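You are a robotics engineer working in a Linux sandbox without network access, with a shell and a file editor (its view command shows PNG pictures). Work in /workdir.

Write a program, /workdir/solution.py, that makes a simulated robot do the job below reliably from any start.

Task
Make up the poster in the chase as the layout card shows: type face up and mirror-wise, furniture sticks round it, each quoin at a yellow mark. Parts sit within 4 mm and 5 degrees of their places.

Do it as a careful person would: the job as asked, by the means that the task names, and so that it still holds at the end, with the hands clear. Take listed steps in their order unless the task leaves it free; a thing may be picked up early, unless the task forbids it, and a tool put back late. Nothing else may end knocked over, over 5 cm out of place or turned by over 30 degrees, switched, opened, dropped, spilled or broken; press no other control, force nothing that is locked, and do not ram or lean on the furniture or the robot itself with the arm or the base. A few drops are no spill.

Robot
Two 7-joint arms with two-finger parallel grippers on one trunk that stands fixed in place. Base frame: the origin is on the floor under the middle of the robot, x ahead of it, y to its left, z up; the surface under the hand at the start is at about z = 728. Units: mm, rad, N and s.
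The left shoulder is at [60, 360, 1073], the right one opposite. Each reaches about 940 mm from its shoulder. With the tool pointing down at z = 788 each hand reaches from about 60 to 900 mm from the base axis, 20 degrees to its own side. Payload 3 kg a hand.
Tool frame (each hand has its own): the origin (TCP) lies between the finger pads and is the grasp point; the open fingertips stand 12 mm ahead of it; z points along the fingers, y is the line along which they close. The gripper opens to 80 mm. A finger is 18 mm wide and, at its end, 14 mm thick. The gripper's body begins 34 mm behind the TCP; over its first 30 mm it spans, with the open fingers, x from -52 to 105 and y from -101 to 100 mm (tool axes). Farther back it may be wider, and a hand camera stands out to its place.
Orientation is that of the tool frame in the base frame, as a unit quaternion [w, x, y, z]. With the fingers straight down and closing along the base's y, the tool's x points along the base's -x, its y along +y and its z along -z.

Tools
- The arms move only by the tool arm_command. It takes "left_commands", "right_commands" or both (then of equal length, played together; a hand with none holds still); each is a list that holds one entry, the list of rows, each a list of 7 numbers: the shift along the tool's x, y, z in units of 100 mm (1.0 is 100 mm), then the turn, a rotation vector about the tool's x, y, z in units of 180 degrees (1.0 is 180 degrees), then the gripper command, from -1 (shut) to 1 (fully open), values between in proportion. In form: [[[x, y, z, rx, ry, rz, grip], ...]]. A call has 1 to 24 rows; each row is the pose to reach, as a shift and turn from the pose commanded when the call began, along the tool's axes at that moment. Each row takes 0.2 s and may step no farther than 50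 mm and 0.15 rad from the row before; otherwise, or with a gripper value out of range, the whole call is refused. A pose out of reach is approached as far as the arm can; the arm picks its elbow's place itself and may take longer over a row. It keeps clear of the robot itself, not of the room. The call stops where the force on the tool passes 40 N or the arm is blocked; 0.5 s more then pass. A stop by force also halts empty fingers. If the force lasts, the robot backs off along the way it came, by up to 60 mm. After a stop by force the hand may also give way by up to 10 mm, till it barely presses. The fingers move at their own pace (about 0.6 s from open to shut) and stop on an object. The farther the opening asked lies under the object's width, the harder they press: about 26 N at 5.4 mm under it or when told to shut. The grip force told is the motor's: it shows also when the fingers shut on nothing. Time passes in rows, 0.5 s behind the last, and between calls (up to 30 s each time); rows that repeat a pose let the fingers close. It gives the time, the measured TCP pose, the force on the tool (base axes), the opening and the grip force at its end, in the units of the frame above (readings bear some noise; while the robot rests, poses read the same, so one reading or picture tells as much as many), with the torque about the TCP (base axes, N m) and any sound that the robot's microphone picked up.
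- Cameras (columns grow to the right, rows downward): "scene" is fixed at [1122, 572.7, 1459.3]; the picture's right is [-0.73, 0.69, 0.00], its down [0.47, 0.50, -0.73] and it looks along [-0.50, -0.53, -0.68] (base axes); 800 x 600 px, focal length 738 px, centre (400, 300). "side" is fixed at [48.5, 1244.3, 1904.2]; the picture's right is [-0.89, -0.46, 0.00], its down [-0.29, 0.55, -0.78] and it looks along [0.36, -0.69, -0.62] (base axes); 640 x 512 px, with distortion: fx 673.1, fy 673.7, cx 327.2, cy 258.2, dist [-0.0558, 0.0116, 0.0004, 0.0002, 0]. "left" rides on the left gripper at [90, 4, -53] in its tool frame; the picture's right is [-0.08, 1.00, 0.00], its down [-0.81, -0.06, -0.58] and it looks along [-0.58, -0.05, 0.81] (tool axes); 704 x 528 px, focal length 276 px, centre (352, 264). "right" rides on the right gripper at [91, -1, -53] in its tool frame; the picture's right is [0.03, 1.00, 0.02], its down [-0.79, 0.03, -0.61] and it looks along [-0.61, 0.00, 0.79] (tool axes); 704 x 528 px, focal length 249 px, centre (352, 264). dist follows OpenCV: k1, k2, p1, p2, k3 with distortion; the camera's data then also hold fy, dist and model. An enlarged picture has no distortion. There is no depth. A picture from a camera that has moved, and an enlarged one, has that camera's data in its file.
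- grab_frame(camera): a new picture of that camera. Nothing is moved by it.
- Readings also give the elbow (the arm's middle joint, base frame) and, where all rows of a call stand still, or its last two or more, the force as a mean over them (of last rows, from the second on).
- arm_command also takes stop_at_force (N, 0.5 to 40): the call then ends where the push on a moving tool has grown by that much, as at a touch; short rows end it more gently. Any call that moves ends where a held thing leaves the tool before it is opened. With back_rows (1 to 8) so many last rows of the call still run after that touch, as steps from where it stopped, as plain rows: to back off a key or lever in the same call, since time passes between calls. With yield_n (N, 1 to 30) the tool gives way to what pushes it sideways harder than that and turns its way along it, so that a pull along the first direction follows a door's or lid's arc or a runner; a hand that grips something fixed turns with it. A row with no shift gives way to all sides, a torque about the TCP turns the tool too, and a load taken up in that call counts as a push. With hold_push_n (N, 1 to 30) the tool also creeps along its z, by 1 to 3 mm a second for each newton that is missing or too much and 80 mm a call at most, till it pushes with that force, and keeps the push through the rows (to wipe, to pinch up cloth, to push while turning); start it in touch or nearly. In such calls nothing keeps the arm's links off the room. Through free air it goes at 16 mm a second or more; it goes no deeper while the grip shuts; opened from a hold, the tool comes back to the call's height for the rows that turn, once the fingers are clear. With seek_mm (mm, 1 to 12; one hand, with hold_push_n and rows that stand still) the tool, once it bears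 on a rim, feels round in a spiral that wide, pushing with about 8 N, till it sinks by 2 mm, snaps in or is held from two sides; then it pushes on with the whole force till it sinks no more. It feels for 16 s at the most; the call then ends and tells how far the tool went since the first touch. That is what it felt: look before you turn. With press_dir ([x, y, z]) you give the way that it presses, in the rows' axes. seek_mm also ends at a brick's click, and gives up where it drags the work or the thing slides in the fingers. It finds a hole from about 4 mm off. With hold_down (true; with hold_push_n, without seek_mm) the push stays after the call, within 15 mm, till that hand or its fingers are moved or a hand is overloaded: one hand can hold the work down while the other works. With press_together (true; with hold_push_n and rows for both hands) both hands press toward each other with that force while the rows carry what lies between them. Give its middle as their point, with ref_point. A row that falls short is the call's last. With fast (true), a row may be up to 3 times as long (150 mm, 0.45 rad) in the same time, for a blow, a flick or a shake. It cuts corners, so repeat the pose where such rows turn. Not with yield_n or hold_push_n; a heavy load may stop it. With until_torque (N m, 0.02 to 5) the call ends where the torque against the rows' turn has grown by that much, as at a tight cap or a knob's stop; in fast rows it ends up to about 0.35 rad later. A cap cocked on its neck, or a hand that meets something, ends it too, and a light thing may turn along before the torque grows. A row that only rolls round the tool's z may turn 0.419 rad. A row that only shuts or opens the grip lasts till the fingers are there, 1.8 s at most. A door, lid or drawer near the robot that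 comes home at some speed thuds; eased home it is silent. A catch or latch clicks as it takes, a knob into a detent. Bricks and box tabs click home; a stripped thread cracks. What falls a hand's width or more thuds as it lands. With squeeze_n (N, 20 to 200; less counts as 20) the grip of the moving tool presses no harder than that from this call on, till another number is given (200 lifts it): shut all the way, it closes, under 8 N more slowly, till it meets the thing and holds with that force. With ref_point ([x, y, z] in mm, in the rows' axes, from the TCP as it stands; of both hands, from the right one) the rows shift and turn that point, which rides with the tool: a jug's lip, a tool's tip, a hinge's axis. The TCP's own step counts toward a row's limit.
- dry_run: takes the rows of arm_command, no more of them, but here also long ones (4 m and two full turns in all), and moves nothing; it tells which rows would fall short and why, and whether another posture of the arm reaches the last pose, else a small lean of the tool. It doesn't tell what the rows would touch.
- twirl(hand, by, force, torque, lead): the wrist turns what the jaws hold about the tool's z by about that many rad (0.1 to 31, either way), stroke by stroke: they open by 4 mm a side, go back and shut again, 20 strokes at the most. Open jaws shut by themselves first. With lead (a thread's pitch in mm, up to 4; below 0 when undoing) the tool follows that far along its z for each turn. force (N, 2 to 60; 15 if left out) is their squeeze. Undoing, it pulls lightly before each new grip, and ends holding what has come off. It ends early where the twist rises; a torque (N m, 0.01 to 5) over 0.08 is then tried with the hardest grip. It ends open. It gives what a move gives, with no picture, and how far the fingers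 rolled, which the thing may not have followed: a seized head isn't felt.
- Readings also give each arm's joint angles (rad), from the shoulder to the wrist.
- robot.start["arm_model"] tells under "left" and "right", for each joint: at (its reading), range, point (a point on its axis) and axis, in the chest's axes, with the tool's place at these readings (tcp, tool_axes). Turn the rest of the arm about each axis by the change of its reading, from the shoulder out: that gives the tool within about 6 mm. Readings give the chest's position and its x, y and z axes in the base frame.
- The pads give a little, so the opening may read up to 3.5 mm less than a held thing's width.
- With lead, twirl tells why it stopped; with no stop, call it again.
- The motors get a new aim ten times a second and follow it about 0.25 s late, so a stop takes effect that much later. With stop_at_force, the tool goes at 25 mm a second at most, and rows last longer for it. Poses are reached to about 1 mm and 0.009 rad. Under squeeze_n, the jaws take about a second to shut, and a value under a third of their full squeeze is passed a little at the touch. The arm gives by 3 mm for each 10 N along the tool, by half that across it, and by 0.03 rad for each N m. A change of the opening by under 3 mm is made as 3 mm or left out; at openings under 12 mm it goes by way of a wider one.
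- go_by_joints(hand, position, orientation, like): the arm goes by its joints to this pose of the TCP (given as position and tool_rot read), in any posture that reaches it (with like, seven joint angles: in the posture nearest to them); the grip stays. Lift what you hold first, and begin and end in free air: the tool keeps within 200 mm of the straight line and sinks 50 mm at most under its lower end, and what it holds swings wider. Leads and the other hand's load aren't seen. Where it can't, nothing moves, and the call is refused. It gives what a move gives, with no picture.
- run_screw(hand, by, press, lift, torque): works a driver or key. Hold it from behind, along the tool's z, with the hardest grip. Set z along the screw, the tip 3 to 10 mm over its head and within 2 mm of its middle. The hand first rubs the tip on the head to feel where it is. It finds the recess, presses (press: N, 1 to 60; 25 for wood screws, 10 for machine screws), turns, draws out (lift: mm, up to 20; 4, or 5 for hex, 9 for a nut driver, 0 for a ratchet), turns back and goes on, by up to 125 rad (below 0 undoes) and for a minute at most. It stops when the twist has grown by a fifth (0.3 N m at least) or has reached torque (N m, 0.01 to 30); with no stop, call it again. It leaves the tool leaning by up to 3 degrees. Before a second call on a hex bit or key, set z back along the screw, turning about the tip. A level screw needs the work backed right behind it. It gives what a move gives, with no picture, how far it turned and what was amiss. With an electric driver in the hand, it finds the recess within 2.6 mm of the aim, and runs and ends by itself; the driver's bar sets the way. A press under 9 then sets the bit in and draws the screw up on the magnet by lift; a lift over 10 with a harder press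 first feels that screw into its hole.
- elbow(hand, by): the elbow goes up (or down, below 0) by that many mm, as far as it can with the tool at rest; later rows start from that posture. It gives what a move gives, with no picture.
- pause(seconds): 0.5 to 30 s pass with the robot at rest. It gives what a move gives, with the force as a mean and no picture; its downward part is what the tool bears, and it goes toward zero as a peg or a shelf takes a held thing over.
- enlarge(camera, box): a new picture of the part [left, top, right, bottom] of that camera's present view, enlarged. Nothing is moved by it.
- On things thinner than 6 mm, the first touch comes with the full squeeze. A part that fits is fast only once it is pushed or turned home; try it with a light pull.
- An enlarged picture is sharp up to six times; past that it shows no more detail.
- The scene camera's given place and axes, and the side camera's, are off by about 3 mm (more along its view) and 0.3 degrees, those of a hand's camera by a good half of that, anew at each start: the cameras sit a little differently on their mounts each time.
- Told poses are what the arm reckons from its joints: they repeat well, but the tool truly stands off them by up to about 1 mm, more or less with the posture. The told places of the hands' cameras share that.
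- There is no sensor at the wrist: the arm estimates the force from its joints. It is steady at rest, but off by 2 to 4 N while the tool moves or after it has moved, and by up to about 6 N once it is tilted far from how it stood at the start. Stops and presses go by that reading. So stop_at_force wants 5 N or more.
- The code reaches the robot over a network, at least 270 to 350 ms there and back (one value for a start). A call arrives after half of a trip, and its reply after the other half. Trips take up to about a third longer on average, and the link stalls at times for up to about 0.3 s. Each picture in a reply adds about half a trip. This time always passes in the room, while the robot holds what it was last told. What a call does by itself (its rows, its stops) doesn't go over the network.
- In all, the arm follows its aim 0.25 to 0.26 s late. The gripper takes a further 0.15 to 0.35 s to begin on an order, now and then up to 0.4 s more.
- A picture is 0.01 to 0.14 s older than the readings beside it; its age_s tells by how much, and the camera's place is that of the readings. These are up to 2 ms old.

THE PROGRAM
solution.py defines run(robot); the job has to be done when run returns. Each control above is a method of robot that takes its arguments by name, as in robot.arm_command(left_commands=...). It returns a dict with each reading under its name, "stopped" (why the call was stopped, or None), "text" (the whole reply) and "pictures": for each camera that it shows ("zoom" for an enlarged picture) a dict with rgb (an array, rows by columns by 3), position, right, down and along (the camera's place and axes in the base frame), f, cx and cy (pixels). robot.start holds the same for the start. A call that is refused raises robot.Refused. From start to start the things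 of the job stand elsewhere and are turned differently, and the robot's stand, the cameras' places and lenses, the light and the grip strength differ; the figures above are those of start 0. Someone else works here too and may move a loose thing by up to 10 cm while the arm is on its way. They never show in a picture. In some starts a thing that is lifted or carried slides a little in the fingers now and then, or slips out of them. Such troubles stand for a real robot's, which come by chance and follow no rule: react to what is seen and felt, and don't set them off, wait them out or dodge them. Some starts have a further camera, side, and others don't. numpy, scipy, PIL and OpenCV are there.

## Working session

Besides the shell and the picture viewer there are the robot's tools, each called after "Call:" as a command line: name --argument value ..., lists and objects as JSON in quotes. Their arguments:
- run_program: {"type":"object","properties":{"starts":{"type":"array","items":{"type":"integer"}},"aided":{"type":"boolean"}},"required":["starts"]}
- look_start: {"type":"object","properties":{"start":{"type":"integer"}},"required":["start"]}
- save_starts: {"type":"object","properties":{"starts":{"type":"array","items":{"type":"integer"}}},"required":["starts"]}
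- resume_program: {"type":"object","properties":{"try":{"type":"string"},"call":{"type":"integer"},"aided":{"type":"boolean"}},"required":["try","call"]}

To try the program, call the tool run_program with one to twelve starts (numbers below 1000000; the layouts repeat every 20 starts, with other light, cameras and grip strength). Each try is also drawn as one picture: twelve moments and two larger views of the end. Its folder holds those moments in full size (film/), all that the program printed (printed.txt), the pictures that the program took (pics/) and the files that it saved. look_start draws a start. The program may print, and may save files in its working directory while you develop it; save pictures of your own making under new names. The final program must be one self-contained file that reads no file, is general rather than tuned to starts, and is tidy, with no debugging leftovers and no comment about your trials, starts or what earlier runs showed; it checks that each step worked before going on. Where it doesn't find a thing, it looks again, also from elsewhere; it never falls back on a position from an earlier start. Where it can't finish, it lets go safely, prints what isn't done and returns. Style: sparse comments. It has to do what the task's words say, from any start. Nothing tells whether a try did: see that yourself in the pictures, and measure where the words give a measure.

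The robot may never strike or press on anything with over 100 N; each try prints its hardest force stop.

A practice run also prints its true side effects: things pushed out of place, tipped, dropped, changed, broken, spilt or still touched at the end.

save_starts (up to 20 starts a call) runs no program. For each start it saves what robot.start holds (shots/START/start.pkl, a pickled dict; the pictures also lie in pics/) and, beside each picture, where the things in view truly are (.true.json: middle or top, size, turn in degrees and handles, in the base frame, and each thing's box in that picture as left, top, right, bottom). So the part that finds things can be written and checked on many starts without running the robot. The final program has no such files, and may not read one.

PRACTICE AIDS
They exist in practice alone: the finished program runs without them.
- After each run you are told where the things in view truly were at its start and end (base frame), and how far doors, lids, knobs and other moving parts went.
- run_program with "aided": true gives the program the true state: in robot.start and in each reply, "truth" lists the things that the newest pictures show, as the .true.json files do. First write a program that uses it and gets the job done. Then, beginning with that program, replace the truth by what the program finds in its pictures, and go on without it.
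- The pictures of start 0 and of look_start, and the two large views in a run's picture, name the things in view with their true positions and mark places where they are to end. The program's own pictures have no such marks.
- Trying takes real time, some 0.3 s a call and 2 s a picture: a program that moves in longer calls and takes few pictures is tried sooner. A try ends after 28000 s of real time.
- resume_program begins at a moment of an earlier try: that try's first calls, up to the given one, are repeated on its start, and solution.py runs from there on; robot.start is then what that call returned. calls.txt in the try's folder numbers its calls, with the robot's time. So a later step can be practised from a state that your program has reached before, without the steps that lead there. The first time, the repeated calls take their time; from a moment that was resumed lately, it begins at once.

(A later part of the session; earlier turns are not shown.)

```bash
cd /workdir && wc -l dev/p*.py && cat dev/build.py && cat dev/p6_job.py
```

```text
  122 dev/p0_geometry.py
  179 dev/p1_things.py
  255 dev/p2_vision.py
  167 dev/p3_arm.py
  218 dev/p4_bench.py
  236 dev/p5_plan.py
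  498 dev/p6_job.py
 1675 total
import sys,glob
src=''.join(open(f).read() for f in sorted(glob.glob('/workdir/dev/p[0-9]_*.py')))
if 'final' in sys.argv: src=''.join(l for l in src.splitlines(True) if not l.rstrip().endswith('#DBG'))
else: src+=open('/workdir/dev/hook.py').read()+''.join(open(f).read() for f in sys.argv[1:])
open('/workdir/solution.py','w').write(src); compile(src,'s','exec'); print(len(src.splitlines()),'lines')
# ---------------------------------------------------------------- the job

IN_HAND, ASKEW = (3, 0.4, 3, 0.01, 0.2, 0.015), (3, 3, 3, 0.1, 0.2, 0.05)
NEARLY = (14, 0.3)


def square(centre, half_x, half_y=None):
    return centre + np.c_[rectangle(0, 0, 2 * half_x, 2 * (half_y or half_x)), np.zeros(4)]


class Compositor:
    def __init__(self, robot):
        self.arms = [Arm(robot, "left"), Arm(robot, "right")]
        self.bench, self.slots = Bench(), []
        self.tries, self.in_doubt = collections.Counter(), False

    # -- getting about

    def cruising_height(self, arm, poses):
        obstacles, heights = self.bench.obstacles(), []
        for tool in poses:
            boxes = arm.boxes(tool, max(arm.opening, arm.width), 7)
            if arm.load:
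                boxes.append(arm.load.shape.box.grown(7).at(tool @ arm.hold))
            lowest = min(box.corners()[:, 2].min() for box in boxes)
            heights.append(tool.p[2] + max(standoff(boxes, obstacles), self.bench.table + 25 - lowest))
        return max(heights)

    def travel(self, arm, target):
        """Up, across and down, as low as is clear, bending toward the robot where the card is in the way."""
        for other in self.arms:
            if other is not arm and not other.load and target is not arm.home:
                self.park(other)
        start, routes = arm.aim, []
        straight = arm.line(start, target, 30)
        for bend in (0, 50, 100, 170):
            middle = straight[len(straight) // 2].moved(-bend * X)
            poses = [start, *arm.line(start, middle, 20), *arm.line(middle, target, 20)]
            height = self.cruising_height(arm, poses)
            routes.append((max(height, min(start.p[2], target.p[2])) + 0.15 * bend, height, middle))
        _, height, middle = min(routes, key=lambda route: route[0])
        raised = [pose.moved(max(height - pose.p[2], 0) * Z) for pose in (start, middle, target)]
        arm.go(*raised, target, step=22 if arm.load else 45)

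    def park(self, arm):
        if norm(arm.aim.p - arm.home.p) > 20:
            self.travel(arm, arm.home)
        if arm.wound_up():
            LOG("unwind", arm.name, arm.joints)  #DBG
            arm.unwind()

    def overlook(self, arm, eye, yaw, tip, points):
        """A picture of the points from `eye`, with the camera tipped down by `tip`; None if out of reach."""
        tool = tool_pose((0, 0, 0), yaw, rot_z(yaw) @ Y * tip)
        tool = tool.moved(eye - tool(arm.mount.p))
        if not arm.reaches(tool) or self.cruising_height(arm, [tool]) > tool.p[2]:
            return None
        arm.opening = 80
        self.travel(arm, tool)
        return arm.look(points)

    def look_round(self, centre, radius, height=200):
        """Pictures of the surroundings of `centre` from three sides."""
        centre, views = np.r_[centre[:2], self.bench.table + 10], []
        arm = min(self.arms, key=lambda arm: norm(centre - arm.shoulder) + 0.3 * norm(centre - arm.aim.p))
        for x, y in ((-30, 100), (-110, 0), (-30, -100)):
            eyes = ((centre + [x - back, y * arm.side, height], 0.25 - back / 400) for back in (0, 50, 100, 160))
            looks = (self.overlook(arm, eye, 0, tip, square(centre, radius)) for eye, tip in eyes)
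            views += itertools.islice(filter(None, looks), 1)
        if not views:
            raise Setback("no hand can look there")
        if norm(centre - self.bench.chase(MIDDLE)) < 150 and not self.bench.align(views):
            self.find_chase(views)
        return views

    # -- the first look round

    def sweep(self, arm, shift=0):
        """Pictures that cover this arm's half of the bench."""
        table, views = self.bench.table, []
        for far, y in ((0, 390), (1, 390), (1, 120), (0, 120)):
            y = arm.side * (y + shift)
            eye, middle = [(480, 610)[far] - abs(shift), y, table + 350], [(470, 740)[far], y, table]
            views.append(self.overlook(arm, eye, 0, (0.45, 0.1)[far], square(middle, 170, 240)))
        return [view for view in views if view]

    def find_chase(self, views):
        levels = self.bench.table + BED_HIGH + np.arange(-21, 22, 3)
        found = [find_marked(CHASE, MARKS, view, levels, (20, 20, 10, 0.002, 0.002, 0.5)) for view in views]
        score, pose = max(found, key=lambda pair: pair[0])
        LOG("chase", score, pose and pose.p, level=2)  #DBG
        if score > 0.6:
            self.bench.chase, self.bench.table = pose, pose.p[2] - BED_HIGH

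    def study_card(self, arm):
        bench = self.bench
        for x, y in ((570, 0), (570, 130), (570, -130), (500, 0), (640, 60), (640, -60)):
            eye = np.array([x, bench.card.p[1] if bench.card else y, bench.table + 310])
            view = self.overlook(arm, eye, 0, -0.45, square([x + 300, y, bench.table], 3000))
            score, pose = find_marked(CARD, CARD_MARKS, view, [bench.table], (20, 20, 4, 0.01, 0.01, 0.5))
            LOG("card", score, pose and pose.p, level=2)  #DBG
            if score > 0.55:
                view = arm.look(pose(CARD.points))
                bench.card = fit(CARD, pose, [view], (2, 2, 2, 0.005, 0.005, 0.01))
                lines = read_card(bench.card, view)
                if lines:
                    self.slots = forme(lines)
                    return
        raise Setback("the layout card could not be read")

    def calibrate(self, arm, views):
        """Sees the chase from three sides and touches its bed, to learn how the camera sits on this hand."""
        bench = self.bench
        middle, close = bench.chase(MIDDLE), []
        for turn in (0, 1.4, 2.8):
            yaw = bench.chase.yaw + np.pi / 2 - arm.side * turn
            eye = middle + rot_z(yaw) @ [-75, 0, 165]
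            close.append(self.overlook(arm, eye, yaw, 0.1, BED.grown(12).at(bench.chase).corners()))
        close = [view for view in close if view]
        if not close:
            raise Setback(f"the {arm.name} hand can't look at the chase")
        touch = tool_pose(middle + TIP * Z, bench.chase.yaw + np.pi / 2 - arm.side * np.pi / 2)
        arm.opening = 40
        self.travel(arm, touch.moved(25 * Z))
        if not arm.feel(touch.moved(-14 * Z), 1):
            raise Setback("the bed of the chase was not felt")
        floor = arm.pose.p[2] - TIP
        arm.go(arm.aim.moved(40 * Z))
        chase, correction = calibrate(bench.chase, close, views, floor)
        if support(CHASE, chase, close) < 0.68:
            raise Setback(f"the {arm.name} hand's pictures of the chase do not agree")
        bench.chase, bench.table, arm.correction = chase, chase.p[2] - BED_HIGH, arm.correction @ correction
        patch = np.vstack([square(middle, 30), square(middle, 15)])
        arm.grey[:] = np.median([sample(view.rgb, view.project(patch)[None])[0] for view in close], (0, 1))
        LOG("calibrated", arm.name, "%.2f %.2f" % (floor, floor - middle[2]), bench.chase.p, correction.p, 1000 * rotvec(correction.R), "%.2f" % support(CHASE, bench.chase, close), len(close))  #DBG

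    def survey(self):
        self.recover()
        for arm in self.arms:
            self.park(arm)
        for shift in (0, -70, 70):
            sweeps = {arm: self.sweep(arm, shift) for arm in self.arms}
            self.find_chase(sum(sweeps.values(), []))
            if self.bench.chase:
                break
        else:
            raise Setback("the chase was not found")
        self.study_card(self.arms[1])
        for arm in reversed(self.arms):
            self.calibrate(arm, sweeps[arm])
        for views in sweeps.values():
            self.bench.scan(views)
        corners = np.vstack([box.corners() for box in [BED.at(self.bench.chase)] + [p.box for p in self.bench.known()]])
        self.bench.ground = cv2.convexHull(corners[:, :2].astype(np.float32))

    # -- handling one part

    def pick(self, arm, part, grasp):
        bench, before = self.bench, part.pose
        if arm.wound_up():
            self.park(arm)
        arm.opening = 80
        self.travel(arm, (before @ grasp.approach).moved(42 * Z))
        bench.refresh([arm.look(part.box.grown([45, 45, 5]).corners())], before.p, 70)
        if not part.pose or norm(part.pose.p - before.p) > 8 or norm(rotvec(part.pose.R @ before.R.T)) > 0.2:
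            raise Setback(f"the {part.shape.kind} has moved")
        part.failed.append(grasp)
        tool, opening = part.pose @ grasp.approach, opening_for(arm, part, grasp, bench.obstacles(part), 0.5)
        if not opening:
            raise Setback(f"no room for the fingers at the {part.shape.kind}")
        back = -tool.R[:, 2]
        above = tool.moved(back * (standoff(arm.boxes(tool, 0, 6)[:2], [part.box], back)))
        above = above.moved(back * max(bench.table + TYPE_HIGH + TIP + 4 - above.p[2], 0) / back[2])
        arm.grip(opening)
        arm.go(above.moved(8 * back), above, step=12)
        arm.rebase()
        if arm.feel(tool) and norm(arm.pose.p - tool.p) > 1.5:
            part.lose()
            raise Setback(f"the fingers met something at the {part.shape.kind}")
        if not arm.clasp(grasp.width) or norm(arm.pose.p - tool.p) > 3:
            arm.grip(opening)
            part.lose()
            raise Setback(f"the {part.shape.kind} is not in the fingers")
        LOG("   gripped", arm.width - grasp.width, arm.pose.p - tool.p, level=2)  #DBG
        arm.load, arm.hold, part.pose = part, grasp.tool.inv(), None
        arm.go(arm.aim.moved(20 * Z), step=7)
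        part.failed.clear()

    def refit_hold(self, arm, view):
        """Measures how the part sits in the fingers: it may have slid or swung."""
        shape, held, rated = arm.load.shape, arm.pose @ arm.hold, []
        slips = [(swing * Y, slide) for swing in (0, 0.04, -0.04, 0.15, -0.15, 0.35, -0.35)
                 for slide in (4 * Z, *np.outer(range(-8, 9, 4), X))]
        slips += [(roll * X, sink * Z) for roll in (0.1, -0.1, 0.2, -0.2, 0.3, -0.3) for sink in (0, 3)]
        for turn, slide in slips:
            guess = arm.pose @ Pose(slide + 8 * Z, rot(turn)) @ Pose(-8 * Z) @ arm.hold
            pose = fit(shape, guess, [view], ASKEW if turn[0] else IN_HAND, (3, 3, 2, 1.2, 0.8, 0.8), axes=arm.pose.R)
            doubt = 0.004 * norm(pose.p - held.p) + 0.15 * norm(rotvec(pose.R @ held.R.T)) + 0.06 * bool(turn[0])
            rated.append((support(shape, pose, [view]) - doubt, visible_edges(shape, pose, view)[3].sum(), pose))
        # A pose that shows few edges is matched more easily, and counts for less.
        score, _, pose = max(rated, key=lambda entry: entry[0] * entry[1] ** 0.4)
        LOG("   hold %.2f" % score, len(rated), (arm.pose.inv() @ pose).p - arm.hold.p, 100 * rotvec((arm.pose.inv() @ pose).R @ arm.hold.R.T), level=1 if score < 0.75 or norm(pose.p - arm.pose(arm.hold.p)) > 2.5 else 2)  #DBG
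        if score < 0.5 or not arm.holds():
            raise Setback(f"the {shape.kind} is not seen in the fingers")
        arm.hold = arm.pose.inv() @ pose

    def hover(self, arm, goal):
        """Carries the part over the goal and measures both in one picture; gives the goal as seen from there."""
        bench, box, chase = self.bench, arm.load.shape.box, self.bench.chase
        tool = goal @ arm.hold.inv()
        self.travel(arm, tool.moved((self.cruising_height(arm, [tool]) - tool.p[2]) * Z))
        view = arm.look(np.vstack([box.grown(10).at(arm.pose @ arm.hold).corners(), square(goal.p, 70)]))
        self.refit_hold(arm, view)
        if bench.in_chase(goal) and not bench.refit_chase(view, [box.grown(1).at(arm.pose @ arm.hold)]):
            raise Setback("the chase is not where it was")
        return bench.chase @ chase.inv() @ goal

    def lower(self, arm, pose):
        """Lets the held part down to the pose; false if it catches on the way."""
        tool = pose @ arm.hold.inv()
        boxes = [arm.load.shape.box.grown(4).at(pose)] + arm.boxes(tool, arm.span, 3)
        clear = max(standoff(boxes, self.bench.obstacles()), 3)
        arm.go(tool.moved(max(arm.aim.p[2] - tool.p[2], clear + 6) * Z), step=10)
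        arm.go(tool.moved((clear + 6) * Z), tool.moved(clear * Z), step=4)
        arm.rebase()
        arm.feel(tool)
        return arm.pose.p[2] < tool.p[2] + 1.8

    def set_down(self, arm, goal, pushes=()):
        """Puts the held part at the goal, pushing it up to its neighbours in the given chase directions."""
        bench, part = self.bench, arm.load
        for aside in (0, 0.6, -0.6, 1.2, -1.2):
            goal = self.hover(arm, goal)
            entries = [entry_for(part.shape, goal, bench.standing(), wanted) for wanted in (2, 3.5)]
            heights = [release_height(arm, arm.hold.inv(), arm.span, entry, goal, bench.obstacles())
                       for entry, _ in entries]
            wider = int(heights[1] < heights[0] - 2)
            (entry, gap), height = entries[wider], heights[wider]
            LOG("   entry", (entry.p - goal.p) @ bench.chase.R, "gap %.1f height %.1f" % (gap, height), level=2)  #DBG
            if gap < -0.3 or height > 20:
                raise Setback(f"no way in for the {part.shape.kind}")
            entry = entry.moved(bench.chase.R @ [aside, -aside, height])
            if self.lower(arm, entry):
                break
            LOG("   caught", aside, arm.pose(arm.hold.p) - entry.p)  #DBG
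        else:
            raise Setback(f"the {part.shape.kind} does not go down")
        tool = entry @ arm.hold.inv()
        for push in pushes:
            way = bench.chase.R @ push
            tool = tool.moved(((goal.p - entry.p) @ way - 0.3) * way)
            # Pressed across the line of the jaws, the part would swing in them.
            pressed = tool.moved((0.6 + 1.1 * abs(way @ tool.R[:, 1])) * way)
            arm.go(pressed, pressed, tool, step=1.2)
        part.pose, arm.load = bench.settled(part.shape, arm.pose @ arm.hold), None
        arm.grip(arm.span + 4)
        self.withdraw(arm, part)

    def withdraw(self, arm, part):
        """Lifts the hand off the part and checks how it and its neighbours lie."""
        arm.go(arm.aim.moved(20 * Z), step=7)
        arm.opening = 80
        arm.go(arm.aim.moved(35 * Z), step=12)
        view = arm.look(np.vstack([part.box.grown(20).corners(), square(part.pose.p, 80)]))
        if self.bench.in_chase(part.pose):
            self.bench.refit_chase(view)
        self.bench.refresh([view], part.pose.p, 80, part)

    # -- putting things right

    def lay_aside(self, arm):
        bench, part, tool = self.bench, arm.load, arm.hold.inv()
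        up = attitude_for(bench, arm, part.shape, tool, arm.span)[1]
        pose = spot_for(bench, self.arms, arm, part, tool, arm.span, up, arm.pose @ arm.hold)
        LOG("   aside", part.shape.kind, up, pose and pose.p)  #DBG
        if not pose:
            raise Setback(f"no free place for the {part.shape.kind}")
        self.set_down(arm, pose)

    def let_go(self, arm):
        """Lowers the held part by feel, over free ground if the arm gets there."""
        for spot in free_spots(self.bench, arm.load, arm.home.p)[:1]:
            self.attempt(self.travel, arm, tool_pose([*spot, self.bench.table + 90], 0))
        room = -standoff(arm.boxes(arm.aim, arm.span + 6, 3), self.bench.obstacles())
        arm.feel(arm.aim.moved(-room * Z))
        arm.unload()
        arm.grip(arm.span + 6)
        arm.go(arm.aim.moved(55 * Z), step=10)

    def hand_over(self, part, giver, first, pose, taker, second):
        self.pick(giver, part, first)
        self.travel(giver, pose @ first.tool)
        self.refit_hold(giver, giver.look(part.shape.box.grown(30).at(pose).corners()))
        tool = giver.pose @ giver.hold @ second.tool
        taker.opening = 80
        try:
            self.travel(taker, tool.moved([0, 180 * taker.side, 90]))
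            taker.go(tool @ Pose(-45 * Z), step=15)
            view = taker.look(part.shape.box.grown(30).at(pose).corners())
            tool = fit(part.shape, giver.pose @ giver.hold, [view], (2, 2, 2, 0.02, 0.02, 0.02),
                       screens=giver.boxes(giver.pose, giver.width, 1)) @ second.tool
            LOG("   handover", tool.p - (giver.pose @ giver.hold @ second.tool).p)  #DBG
            taker.grip(second.width + 16)
            if taker.feel(tool) or not taker.clasp(second.width):
                taker.grip(second.width + 16)
                raise Setback(f"the {part.shape.kind} was not handed over")
            giver.load, taker.load, taker.hold = None, part, second.tool.inv()
            giver.grip(first.width + 16)
        finally:
            free = giver if taker.load else taker
            free.move(free.aim @ Pose(-45 * Z), free.aim.moved([0, 180 * free.side, 90]), step=12)
            self.park(free)

    def slide(self, part, goal, arm, path, press):
        arm.opening = 0
        self.travel(arm, path[0].moved(36 * Z))
        arm.go(path[0].moved(28 * Z), step=4)
        arm.rebase()
        arm.feel(path[0].moved(-3 * press * Z))
        short = arm.pose.p[2] - path[0].p[2]
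        if abs(short) > 1.5 + press:
            part.lose()
            raise Setback(f"the {part.shape.kind} is not where the fingers felt for it")
        LOG("   slide", part.shape.kind, goal.p - part.pose.p, "press", press, "short %.1f" % short, yaw_and_lean(path[0])[1])  #DBG
        part.shoves.append((part.pose.p, unit(goal.p - part.pose.p)))
        part.pose, self.in_doubt = goal, True
        arm.move(*(pose.moved((short - press) * Z) for pose in path), step=1.5 + norm(path[-1].p - path[0].p) / 20)
        self.withdraw(arm, part)

    def rearrange(self, part):
        """Brings a part that is in the way, has toppled or can't be gripped a step nearer to standing free."""
        bench, arms = self.bench, self.arms
        rolled = part.shape.long and part.shape.uprightness(part.pose.R[2]) < 0.7
        if rolled and (plan := plan_handover(bench, arms, part)):
            return self.hand_over(part, *plan)
        loose, gaps = self.loose(), {other: clearance([part.box], [other.box]) for other in bench.known(part)}
        neighbours = [other for other, gap in gaps.items() if gap < (60 if other in loose else 10)]
        for other in [part] + sorted(neighbours, key=lambda other: (other not in loose, gaps[other])):
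            if plan := plan_aside(bench, arms, other):
                return self.pick(plan[0], other, plan[1])
            if other in loose and (plan := plan_freeing(bench, arms, other)):
                return self.slide(other, *plan)
        part.lose()
        raise Setback(f"no way to take hold of the {part.shape.kind}")

    def leads(self, part, turn):
        """Where to look for a lost part: where it was last, in the chase, and at whatever resembles it from afar."""
        bench = self.bench
        yield from part.leads
        if turn > 1 or not part.leads:
            for arm in self.arms:
                views = [] if part.pose else self.sweep(arm, (0, -70, 70)[turn % 3])
                bench.scan(views)
                yield from bench.suspects(part.shape, [] if part.pose else views)
            yield bench.chase @ Pose(MIDDLE + 10 * Z)

    def hunt(self, part):
        bench, turn, visits, rated = self.bench, self.tries[self.hunt, part], [], []
        for lead in self.leads(part, turn):
            if not part.pose and all(norm((lead.p - centre)[:2]) > 70 for centre, _ in visits):
                visits.append((lead.p, self.look_round(lead.p, 170, (260, 200, 160)[turn % 3])))
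                rated += bench.scan_tumbled(part, lead, visits[-1][1])
        bench.adopt([part], rated, 0.66 if turn == 1 else 0.55, 2.5)
        LOG("   found", len(visits), part.pose and ("%.2f" % part.belief, part.pose.p - bench.table * Z, part.pose.R[2]))  #DBG
        for centre, views in visits:
            bench.refresh(views, centre, 110)
        if part.pose:
            self.tries[self.hunt, part] = 0

    def recover(self):
        for arm in self.arms:
            if arm.load and not arm.holds():
                arm.unload()
            if arm.aim.p[2] < self.bench.table + 75:
                arm.move(arm.aim.moved(40 * Z), step=8)
            if arm.cramped:
                arm.move(arm.aim.moved((arm.home.p[2] - arm.aim.p[2]) * (Z - 0.2 * X)), step=22)
                arm.unwind()

    # -- the forme

    def occupant(self, slot, distance=3.2, angle=0.065):
        place = self.bench.chase @ slot.place
        for part in self.bench.known():
            if part.shape is slot.shape and np.less(part.off(place), (distance, angle)).all() and self.bench.stands(part):
                return part
        return None

    def open_slots(self):
        return [slot for slot in self.slots if not self.occupant(slot)]

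    def loose(self):
        return self.bench.known(*map(self.occupant, self.slots))

    def strays(self):
        """The loose parts that do not stand face up on the table, the topmost first."""
        return sorted((part for part in self.loose() if self.bench.in_chase(part.pose) or not self.bench.stands(part)),
                      key=lambda part: -part.pose.p[2])

    def crowding(self, slot):
        """The filled slots whose parts leave too little room in this one."""
        filled = [other for other in self.slots if self.occupant(other)]
        entry, gap = entry_for(slot.shape, self.bench.chase @ slot.packed, self.bench.standing(*self.loose()))
        return [other for other in filled if gap < 0.35 + 0.2 * self.tries[self.fill, slot]
                and clearance([slot.shape.box.at(entry)], [self.occupant(other).box]) < gap + 0.4]

    def nudge(self, slot, part):
        bench = self.bench
        off = (slot.packed.p + 0.8 * sum(slot.pushes) - bench.chase.inv()(part.pose.p)) * [1, 1, 0]
        most = bench.chase.R @ (off * (np.abs(off) == np.abs(off).max()))
        plan = (plan_push(bench, self.arms, part, most) or plan_draw(bench, self.arms, part, bench.chase.R @ off)
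                or plan_draw(bench, self.arms, part, most / 2))
        if not plan:
            raise Setback(f"no room for the fingers on the {slot.name}")
        self.slide(part, *plan)

    def fill(self, slot):
        bench, short = self.bench, shortfall(self.bench, slot)
        goal = bench.chase @ slot.packed.moved(-short * Y)
        parts = [part for part in self.loose() if part.shape is slot.shape]
        parts = [part for part in parts if part in self.strays()] or parts
        if entry_for(slot.shape, goal, bench.standing(*parts))[1] < -0.3:
            raise Setback(f"no room for the {slot.name}")
        plans = [(plan, part) for part in parts if (plan := plan_setting(bench, self.arms, part, goal))]
        if not plans:
            return self.rearrange(parts[self.tries[self.fill, slot] % len(parts)])
        (_, arm, grasp, goal), part = min(plans, key=lambda entry: entry[0][0])
        LOG(slot.name, arm.name, "short %.1f" % short, grasp.tool.p, part.pose.p.round(), level=2)  #DBG
        self.pick(arm, part, grasp)
        self.set_down(arm, goal, slot.pushes)
        LOG("   set", slot.name, part.pose and (bench.chase.inv()(part.pose.p) - slot.packed.p), part.pose and "%.3f" % part.off(goal)[1], level=2)  #DBG
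        if short > 1 and part.pose:
            self.nudge(slot, part)
        if not self.occupant(slot):
            raise Setback(f"the {slot.name} is not seen in its place")

    def inspect(self):
        middle = self.bench.chase(MIDDLE)
        self.bench.refresh(self.look_round(middle, 140, 170), middle, 130)

    def chores(self):
        """What is left to do, the most pressing first, each as (tries allowed, action, its arguments...)."""
        bench, loose = self.bench, self.loose()
        for arm in self.arms:
            if arm.load:
                yield from ((2, self.lay_aside, arm), (np.inf, self.let_go, arm))
            else:
                del self.tries[self.lay_aside, arm]
        lost = [part for part in bench.parts if not part.pose]
        yield from ((1, self.hunt, part) for part in lost)
        if self.in_doubt:
            yield np.inf, self.inspect
        yield from ((4, self.nudge, slot, near) for slot in self.open_slots() if (near := self.occupant(slot, *NEARLY)))
        slots = [slot for slot in self.open_slots()
                 if self.tries[self.fill, slot] < 8 and any(part.shape is slot.shape for part in loose)]
        strays = self.strays()
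        if [part.shape for part in strays] != [slot.shape for slot in slots[:1]]:
            yield from ((6, self.rearrange, part) for part in strays)
        yield from ((4, self.hunt, part) for part in lost)
        for slot in slots[:1]:
            yield from ((2, self.nudge, other, self.occupant(other)) for other in self.crowding(slot))
            yield np.inf, self.fill, slot

    def attempt(self, action, *arguments):
        try:
            action(*arguments)
        except Exception as mishap:
            if not isinstance(mishap, Setback): LOG("BUG", __import__("traceback").format_exc()); print("BUG")  #DBG
            print(f"Setback: {mishap}")
            LOG("SETBACK", str(mishap)[:90])  #DBG
            return False
        return True

    def work(self):
        surveyed = any(self.attempt(self.survey) for _ in range(3))
        for _ in range(150 * surveyed):
            chore = next((chore[1:] for chore in self.chores() if self.tries[chore[1:]] < chore[0]), None)
            if not chore:
                break
            self.tries[chore] += 1
            LOG("CHORE", chore[0].__name__, [getattr(a, "name", None) or a.shape.kind for a in chore[1:]], self.tries[chore], level=1 + (chore[0] == self.fill and self.tries[chore] == 1))  #DBG
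            done = self.attempt(*chore)
            surprised = not done or any(self.occupant(slot, *NEARLY) for slot in self.open_slots())
            self.in_doubt = chore[0] != self.inspect and (self.in_doubt or surprised or not self.open_slots())
            if not done:
                self.attempt(self.recover)
        self.attempt(self.recover)
        for arm in self.arms:
            if arm.load:
                self.attempt(self.let_go, arm)
            self.attempt(self.park, arm)
        left = [slot.name for slot in self.open_slots()] if surveyed else ["the whole forme"]
        print("Not done: " + ", ".join(left) if left else "The forme is made up.")
        LOG("open", left)  #DBG


def run(robot):
    Compositor(robot).work()
```

```bash
cd /workdir && cat tmp/f_drop.py && cat tmp/f_off.py && cat dev/hook.py && python3 dev/build.py tmp/f_drop.py
```

```text
# drops parts on purpose over the chase or on the way
_hover=Compositor.hover
_ST={}
def _hv(self,arm,goal):
    rng=_ST.setdefault('rng',np.random.default_rng(int(abs(self.bench.card.p[1]))+SEED))
    if self.bench.in_chase(goal) and rng.random()<PROB and _ST.setdefault('n',0)<MOSTN:
        _ST['n']+=1
        tool=(goal@arm.hold.inv()).moved([*rng.normal(0,1,2)*rng.choice([0,12,40]),0],Z*rng.normal(0,1)*rng.choice([0,.3]))
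        self.travel(arm,tool.moved((self.cruising_height(arm,[tool])-tool.p[2])*Z))
        LOG('INJECT drop',arm.load.shape.kind,(tool(arm.hold.p)-goal.p)@self.bench.chase.R)
        o=arm.opening; arm.grip(arm.span+8); arm.move(arm.aim.moved(30*Z)); arm.grip(o); raise Setback('the part slipped')
    return _hover(self,arm,goal)
Compositor.hover=_hv
SEED,PROB,MOSTN=0,.4,9
_MOST=1100
_OFF={'left stick':(5,0),'head stick':(6,-3),'sort N':(6,-3),'sort I':(6,0),'sort P':(0,-7),'rule':(7,0),'sort L':(4,-4),'sort S':(5,0),'foot stick':(6,-4),'right stick':(5,0),'foot quoin':(8,0),'right quoin':(0,-8)}
_sd=Compositor.set_down
def _set(self,arm,goal,pushes=()):
    for s in self.slots:
        if s.name in _OFF and norm((self.bench.chase@s.packed).p-goal.p)<2:
            o=_OFF.pop(s.name)
            if s.name=='rule': o=(7,-5)
            goal=goal.moved(self.bench.chase.R@[*o,0]); pushes=(); LOG('INJECT',s.name,o)
    return _sd(self,arm,goal,pushes)
Compositor.set_down=_set
_MOST=900


# ======== development hook
import pickle as _pickle, traceback as _tb
np.set_printoptions(precision=2, suppress=True, linewidth=200)
_CALLS, _LINES, _MOST = [], [], 900
_print = print
def print(*a):
    if not str(a[0]).startswith('Setback'): _print(*a)
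def LOG(*a, level=1):
    _LINES.append((level, len(_CALLS) - 1, ' '.join(str(x) for x in a)))
def _strip(r):
    r = dict(r); r['pictures'] = {k: {a: b for a, b in p.items() if a != 'rgb'} for k, p in r.get('pictures', {}).items()}
    return r
class _Rec:
    def __init__(s, robot):
        s._r, s.start, s.Refused = robot, robot.start, robot.Refused
        _CALLS.append(('start', {}, _strip(robot.start)))
    def __getattr__(s, name):
        def call(**kw):
            if len(_CALLS) > _MOST: raise KeyboardInterrupt('too many calls')
            try: r = getattr(s._r, name)(**kw)
            except s.Refused as e:
                _CALLS.append((name, kw, str(e))); LOG('REFUSED', e); raise
            _CALLS.append((name, kw, _strip(r))); r = dict(r); r.pop('truth', None)
            return r
        return call
_run = run
_JOB = []
_init = Compositor.__init__
def _keep(self, robot):
    _init(self, robot); _JOB.append(self)
Compositor.__init__ = _keep
def run(robot):
    rec = _Rec(robot)
    try: _run(rec)
    except (Exception, KeyboardInterrupt): LOG('CRASH', _tb.format_exc()); print('CRASH')
    finally:
        b = _JOB[0].bench
        if 'truth' in robot.start and len(_CALLS) < _MOST: rec.grab_frame(camera='scene')
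        end = dict(chase=b.chase and (b.chase.p, b.chase.R), parts=[(p.shape.kind, p.pose and (p.pose.p, p.pose.R)) for p in b.parts])
        _pickle.dump((_CALLS, _LINES, end), open('log.pkl', 'wb'))
1732 lines
```

```bash
cd /workdir && cat dev/p0_geometry.py dev/p1_things.py
```

```text
"""Makes up the PRINT SALE forme in the chase. Units: mm, rad, N."""
import collections
import functools
import itertools

import cv2
import numpy as np
from scipy.spatial.transform import Rotation

X, Y, Z = np.eye(3)


# ---------------------------------------------------------------- geometry

def rot(vector):
    return cv2.Rodrigues(np.array(vector, float))[0]


def rot_z(angle):
    return rot([0, 0, angle])


def turn_between(a, b):
    axis = np.cross(a, b)
    return unit(axis) * np.arctan2(norm(axis), a @ b)


def with_on_top(up):
    return rot(turn_between(up, Z) if up[2] > -0.999 else np.pi * X)


def rotvec(matrix):
    return Rotation.from_matrix(matrix).as_rotvec()


def norm(v):
    return np.linalg.norm(v, axis=-1)


def unit(v):
    return v / (norm(v)[..., None] + 1e-12)


def wrap(angle):
    return (angle + np.pi) % (2 * np.pi) - np.pi


class Pose:
    def __init__(self, p=(0, 0, 0), R=np.eye(3)):
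        self.p, self.R = np.array(p, float), np.array(R, float)

    def __matmul__(self, other):
        return Pose(self(other.p), self.R @ other.R)

    def __call__(self, points):
        return np.asarray(points, float) @ self.R.T + self.p

    def inv(self):
        return Pose(-self.R.T @ self.p, self.R.T)

    def moved(self, shift=(0, 0, 0), turn=(0, 0, 0)):
        return Pose(self.p + shift, rot(turn) @ self.R)

    @property
    def yaw(self):
        return np.arctan2(self.R[1, 0] - self.R[0, 1], self.R[0, 0] + self.R[1, 1])


class Box:
    SIGNS = np.array(list(itertools.product((-1, 1), repeat=3)))

    def __init__(self, pose, half):
        self.pose, self.half = pose, np.array(half, float)

    @staticmethod
    def between(a, b):
        return Box(Pose(np.add(a, b) / 2), np.abs(np.subtract(b, a)) / 2)

    def at(self, pose):
        return Box(pose @ self.pose, self.half)

    def grown(self, by):
        return Box(self.pose, self.half + by)

    def corners(self):
        return self.pose(self.SIGNS * self.half)

    def hides(self, points, eye):
        start = (points - self.pose.p) @ self.pose.R
        way = (eye - points) @ self.pose.R + 1e-9
        a, b = (0.2 - self.half - start) / way, (self.half - 0.2 - start) / way
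        enter, leave = np.minimum(a, b).max(1), np.maximum(a, b).min(1)
        return (enter < leave) & (leave > 0) & (enter < 1)


def separations(boxes, others):
    """For each pair of boxes and each axis that may part them: the axis, their distance and the least that parts."""
    a, b = np.broadcast_arrays(np.array([box.pose.R.T for box in boxes])[:, None],
                               np.array([box.pose.R.T for box in others]))
    crossed = np.cross(a[:, :, :, None], b[:, :, None]).reshape(*a.shape[:2], 9, 3)
    axes = np.concatenate([a, b, np.where(norm(crossed)[..., None] > 0.01, unit(crossed), Z)], 2)
    between = np.array([box.pose.p for box in boxes])[:, None] - [box.pose.p for box in others]
    least = (np.abs(axes @ a.swapaxes(2, 3)) @ np.array([box.half for box in boxes])[:, None, :, None]
             + np.abs(axes @ b.swapaxes(2, 3)) @ np.array([box.half for box in others])[..., None])
    return axes, (axes @ between[..., None])[..., 0], least[..., 0]


def clearance(boxes, others, shifts=np.zeros(3)):
    """The least gap to the others after each of the shifts; below zero where they overlap."""
    axes, apart, least = separations(boxes, others)
    return (np.abs(apart + np.inner(shifts, axes)) - least).max(-1).min((-1, -2))


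def standoff(boxes, others, way=Z):
    """Where the boxes, coming in against `way`, first meet the others; below zero if they get to their place."""
    axes, apart, least = separations(boxes, others)
    rate = axes @ way + 1e-9
    a, b = (least - apart) / rate, (-least - apart) / rate
    first, last = np.maximum(a, b).min(-1), np.minimum(a, b).max(-1)
    return first[first > last].max(initial=-1e3)


# ---------------------------------------------------------------- the things

class Shape:
    """A solid as points on its edges, each with its tangent and the normals of its two faces."""

    def __init__(self, kind, size, blocks, outlines=(), screens=(), symmetries=(), bevel=0):
        self.kind, self.size = kind, np.array(size, float)
        self.box, self.long = Box(Pose(), self.size / 2), size[0] > 5 * size[1]
        self.blocks, self.screens = list(blocks), list(blocks) + list(screens)
        self.symmetries = [np.eye(3)] + [rot(np.pi * axis) for axis in symmetries]
        lines = []
        for block, i, s, t in itertools.product(blocks, range(3), (-1, 1), (-1, 1)):
            along, n1, n2 = np.roll(np.eye(3), -i, 0) * [[1], [s], [t]]
            a, b = block.pose(block.half * [n1 + n2 - along, n1 + n2 + along])
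            lines.append((a, b, n1, n2))
        for pose, polygon in outlines:
            corners, up = pose(np.c_[polygon, np.zeros(len(polygon))]), pose.R[:, 2]
            lines += [(a, b, up, up + bevel * np.cross(unit(a - b), up))
                      for a, b in zip(corners, np.roll(corners, 1, 0))]
        rows, spacing = [], 1 if self.long else 2.5
        for a, b, n1, n2 in lines:
            count = int(min(norm(b - a) / spacing, 2 * np.sqrt(norm(b - a))))
            rows += [(a + (b - a) * (k + 0.75) / (count + 0.5), unit(b - a), n1, n2) for k in range(count)]
        rows = np.array(rows)
        self.points, self.tangents, self.normals = rows[:, 0], rows[:, 1], rows[:, 2:]
        ends = self.long & (np.abs(self.tangents[:, 1]) > 0.9)
        self.weights = 1 + ends * 12 / size[1]
        self.crease_weights = np.where(ends, self.weights, 0.15 if bevel else 0.5)

    def uprightness(self, up):
        """1 with the right side on top, 0 on a side, -1 face down."""
        return max((turn @ up)[2] for turn in self.symmetries)

    def twins(self, pose):
        return [pose @ Pose(R=turn) for turn in self.symmetries]

    def lookalikes(self, pose):
        if self.long:
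            return [pose @ Pose(shift * X) for shift in range(-28, 29, 4) if shift]
        return [pose @ Pose(R=rot_z(np.pi))] if len(self.symmetries) == 1 else []


TYPE_HIGH, BODY, MEASURE, FURNITURE_HIGH = 23.3, 42.0, 139.0, 16.0

# Width of each sort and the outline of its face, seen from above; ";" starts a counter.
GLYPHS = {
    "T": (29, "-7.2,-19.5 -7.2,-11.5 -5,-11 -5,11.2 -7.1,11.2 -7.2,7.6 -13,7.6 -13,19.5 13,19.5 13,7.6 "
              "7.2,7.6 7.1,11.2 5,11.2 5,-11 7.2,-11.5 7.2,-19.5"),
    "N": (33, "-13.3,-19.5 -13.3,11 -15,11.5 -15,19.5 -4.1,19.5 -4.1,11.5 -5.6,11.1 -5.6,0 3.1,19.5 15,19.5 "
              "15,11.5 13.4,11 13.4,-11.1 15,-11.6 15,-19.5 4.1,-19.5 4.1,-11.5 5.6,-11.2 5.6,2 -4,-19.5"),
    "I": (16, "6.5,-19.5 -6.5,-19.5 -6.5,-11.6 -4.9,-11.1 -4.9,11.1 -6.5,11.6 -6.5,19.5 6.5,19.5 6.5,11.6 "
              "4.9,11.1 4.9,-11.1 6.5,-11.6"),
    "R": (31, "-14,-19.5 -14,-11.7 -12.5,-11.3 -11.8,-4 -9,-1.3 -11.5,1.4 -12.6,4.8 -12.6,11.4 -11,16 "
              "-8.7,18.1 -4.5,19.5 14,19.5 14,11.5 12.3,11.1 12.3,-11.1 14,-11.6 14,-19.5 -0.6,-19.5 "
              "-0.6,-11.7 1.7,-11.3 1.7,-3.3 -0.7,-3.3 -2.2,-5.1 -2.4,-19.5; "
              "1.5,3.2 1.5,11.3 -0.9,11.3 -2.2,9.8 -2.2,4.6 -1.2,3.3"),
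    "P": (30, "-2.9,-19.5 -2.9,-11.5 0.7,-11.2 0.7,-4.4 -7.8,-3.5 -11.6,-0.8 -13.5,4.2 -13.5,10.3 -11.9,15.8 "
              "-9.7,18 -6.1,19.5 13.5,19.5 13.5,11.6 11.5,11 11.5,-11 13.4,-11.6 13.4,-19.5; "
              "-1.6,3.2 0.8,3.3 0.8,11.3 -1.4,11.3 -2.6,10 -2.6,4.7"),
    "star": (24, "6.5,-9.5 0,-5.1 -6.5,-9.5 -4.4,-1.9 -10.4,2.8 -2.8,3.1 0,10.5 2.8,3.1 10.4,2.8 4.4,-1.9"),
    "E": (27, "-12,-19.5 -12,-3.4 -4.2,-3.4 -4,-11.2 0.4,-11.2 0.4,-2.9 -2.7,-2.2 -2.7,3.1 0.4,3.8 0.4,11.2 "
              "-4,11.2 -4.2,4.4 -12,4.4 -12,19.5 12,19.5 12,11.6 10.3,11.2 10.3,-11.2 12,-11.6 12,-19.5"),
    "L": (26, "11.5,-19.5 -11.5,-19.5 -11.5,-6.7 -4.3,-6.7 -4.2,-11.2 -0.3,-11.2 -0.3,11.1 -3.7,11.7 "
              "-3.7,19.5 11.5,19.5 11.5,11.6 9.8,11.1 9.8,-11.1 11.5,-11.6"),
    "A": (33, "15,-19.5 1.8,-19.5 1.8,-11.4 4,-10.9 3.4,-7.3 -1.7,-7.3 -2.2,-10.9 -0.1,-11.4 -0.1,-19.5 "
              "-15,-19.5 -15,-11.4 -13.5,-11 -6.7,19.5 6.9,19.5 13.5,-11 15,-11.4; -0.6,-1.6 2.6,-1.6 1,8.1"),
    "S": (29, "-2.5,-19.5 -7.6,-18.1 -10.9,-15.2 -12.9,-10.3 -12.9,-4.2 -10.8,0.8 -6.9,3.9 -0.3,6.8 0.9,8.5 "
              "0.2,10.4 -3.2,10.4 -4.1,8.2 -11.5,8.2 -11.5,16.6 -4.9,19.3 1.4,19.6 5.4,19.1 9.3,17.2 11.9,14 "
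              "12.9,10.9 12.8,4.5 10.3,-0.7 7.8,-2.8 0.3,-6.3 -0.8,-8 0.2,-10 3.2,-9.8 4.1,-7.3 12.8,-7.3 "
              "12.8,-16.8 6,-19.3"),
}


def rectangle(x, y, width, height):
    return np.array([[-1, -1], [1, -1], [1, 1], [-1, 1]]) * [width / 2, height / 2] + [x, y]


def glyph(name):
    return [np.array([pair.split(",") for pair in loop.split()], float) for loop in GLYPHS[name][1].split(";")]


def type_shape(kind, width, depth, relief, polygons, symmetries, bevel=0):
    top = TYPE_HIGH / 2
    body = Box.between([-width / 2, -depth / 2, -top], [width / 2, depth / 2, top - relief])
    face = Box.between([*polygons[0].min(0), top - relief - 0.2], [*polygons[0].max(0), top])
    outlines = [(Pose(top * Z), polygon) for polygon in polygons]
    return Shape(kind, [width, depth, TYPE_HIGH], [body], outlines, [face], symmetries, bevel)


def stick_shape(kind, width):
    size = np.array([MEASURE, width, FURNITURE_HIGH])
    return Shape(kind, size, [Box(Pose(), size / 2)], symmetries=[Z, X, Y])


def quoin_shape():
    size, turn = np.array([52, 16, 16.3]), np.arange(12) * np.pi / 6
    slots = [(Pose(size / 2 * Z), rectangle(x, 0, 20, 1.2)) for x in (-16, 16)]
    nut = [(Pose((size / 2 + 0.5) * Z), polygon)
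           for polygon in (6.1 * np.c_[np.cos(turn), np.sin(turn)], rectangle(0, 0, 5, 5))]
    return Shape("quoin", size, [Box(Pose(), size / 2)], slots + nut, symmetries=[Z])


SHAPES = {shape.kind: shape for shape in [
    stick_shape("wide", 21), stick_shape("narrow", 13), quoin_shape(),
    type_shape("rule", MEASURE, 6, 3, [rectangle(0, 0, MEASURE, 3)], [Z], 2),
    *(type_shape(name, GLYPHS[name][0], BODY, 2.4, glyph(name), [Z] * (name == "I")) for name in GLYPHS)]}
STOCK = [*SHAPES, "wide", "narrow", "quoin"]

# Chase frame: origin on the bed in the inner corner at foot left, x to the right, y to the head.
INNER_X, INNER_Y, WALL, WALL_HIGH, BED_HIGH, BED_RIM = 191.7, 142.1, 14.0, 16.0, 6.0, 8.0
MIDDLE = np.array([INNER_X / 2, INNER_Y / 2, 0])
MARKS = np.array([[91.7, -WALL / 2, WALL_HIGH + 0.3], [INNER_X + WALL / 2, INNER_Y / 2, WALL_HIGH + 0.3]])


def chase_shape():
    walls = [Box.between([-WALL, -WALL, 0], [0, INNER_Y + WALL, WALL_HIGH]),
             Box.between([INNER_X, -WALL, 0], [INNER_X + WALL, INNER_Y + WALL, WALL_HIGH]),
             Box.between([0, -WALL, 0], [INNER_X, 0, WALL_HIGH]),
             Box.between([0, INNER_Y, 0], [INNER_X, INNER_Y + WALL, WALL_HIGH])]
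    marks = [(Pose(MARKS[0]), rectangle(0, 0, 18, 10)), (Pose(MARKS[1]), rectangle(0, 0, 10, 18))]
    return Shape("chase", [INNER_X, INNER_Y, WALL_HIGH], walls, marks)


CHASE = chase_shape()
BED = Box.between([-WALL - BED_RIM, -WALL - BED_RIM, -BED_HIGH],
                  [INNER_X + WALL + BED_RIM, INNER_Y + WALL + BED_RIM, 0])

# Card frame: origin on the table under the middle of its front edge. It leans back and shows the chase enlarged.
CARD_FACE, CARD_SCALE = Pose([0, 0, 6], rot(np.pi / 3 * X)), 1.5
DRAWING = CARD_FACE @ Pose([-142.8, 28.9, 0])
CARD_MARKS = DRAWING(CARD_SCALE * MARKS * [1, 1, 0])


def card_shape():
    drawn = [rectangle(INNER_X / 2, INNER_Y / 2, INNER_X + rim, INNER_Y + rim) for rim in (0, 2 * WALL)]
    drawn += [rectangle(*MARKS[0, :2], 18, 10), rectangle(*MARKS[1, :2], 10, 18),
              rectangle(MARKS[0, 0], 8.5, 52, 16)]
    outlines = [(CARD_FACE, rectangle(0, 150, 420, 300))] + [(DRAWING, CARD_SCALE * p) for p in drawn]
    board = Box.between([-211, -7, -120], [211, 302, 0]).at(CARD_FACE)
    return Shape("card", [425, 305, 264], [], outlines, [board])


CARD = card_shape()

GAP, WIDE, NARROW, RULE, QUOIN = 0.3, *(SHAPES[kind].size[1] for kind in ("wide", "narrow", "rule", "quoin"))


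class Slot:
    """A part's place in the chase frame, and where it comes to lie when pushed up to the head and the left."""

    def __init__(self, name, kind, packed, play, pushes, upright=False):
        self.name, self.shape, self.pushes = name, SHAPES[kind], pushes
        self.packed = Pose([*packed, self.shape.size[2] / 2], rot_z(np.pi / 2 * upright))
        self.place = self.packed.moved([*play, 0])


def sort_slot(kind, line, before):
    x = WIDE + sum(GLYPHS[name][0] for name in before) + GLYPHS[kind][0] / 2
    y = INNER_Y - WIDE - BODY / 2 - line * (BODY + RULE)
    return Slot("sort " + kind, kind, (x, y), (GAP * (len(before) + 2), -GAP * (2 + 2 * line)), [-X, Y])


def forme(lines):
    """The slots in the order of work: head and left sticks, the type, the other sticks, the quoins."""
    middle, foot = WIDE + MEASURE / 2, INNER_Y - WIDE - 2 * BODY - RULE - NARROW
    side = WIDE + MEASURE + NARROW
    upper, lower = ([sort_slot(kind, n, line[:k]) for k, kind in enumerate(line)] for n, line in enumerate(lines))
    return [Slot("left stick", "wide", (WIDE / 2, INNER_Y / 2), (GAP, 0), [-X], True),
            Slot("head stick", "wide", (middle, INNER_Y - WIDE / 2), (4 * GAP, -GAP), [-X, Y]),
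            *upper,
            Slot("rule", "rule", (middle, INNER_Y - WIDE - BODY - RULE / 2), (4 * GAP, -3 * GAP), [-X, Y]),
            *lower,
            Slot("foot stick", "narrow", (middle + 4 * GAP, foot + NARROW / 2), (0, -5 * GAP), [Y]),
            Slot("right stick", "narrow", (side - NARROW / 2, INNER_Y / 2), (7 * GAP, 0), [-X], True),
            Slot("foot quoin", "quoin", (MARKS[0, 0], foot / 2), (0, GAP + (QUOIN - foot) / 2), []),
            Slot("right quoin", "quoin", ((side + INNER_X) / 2, MARKS[1, 1]),
                 ((INNER_X - side - QUOIN) / 2 - GAP, 0), [], True)]
```

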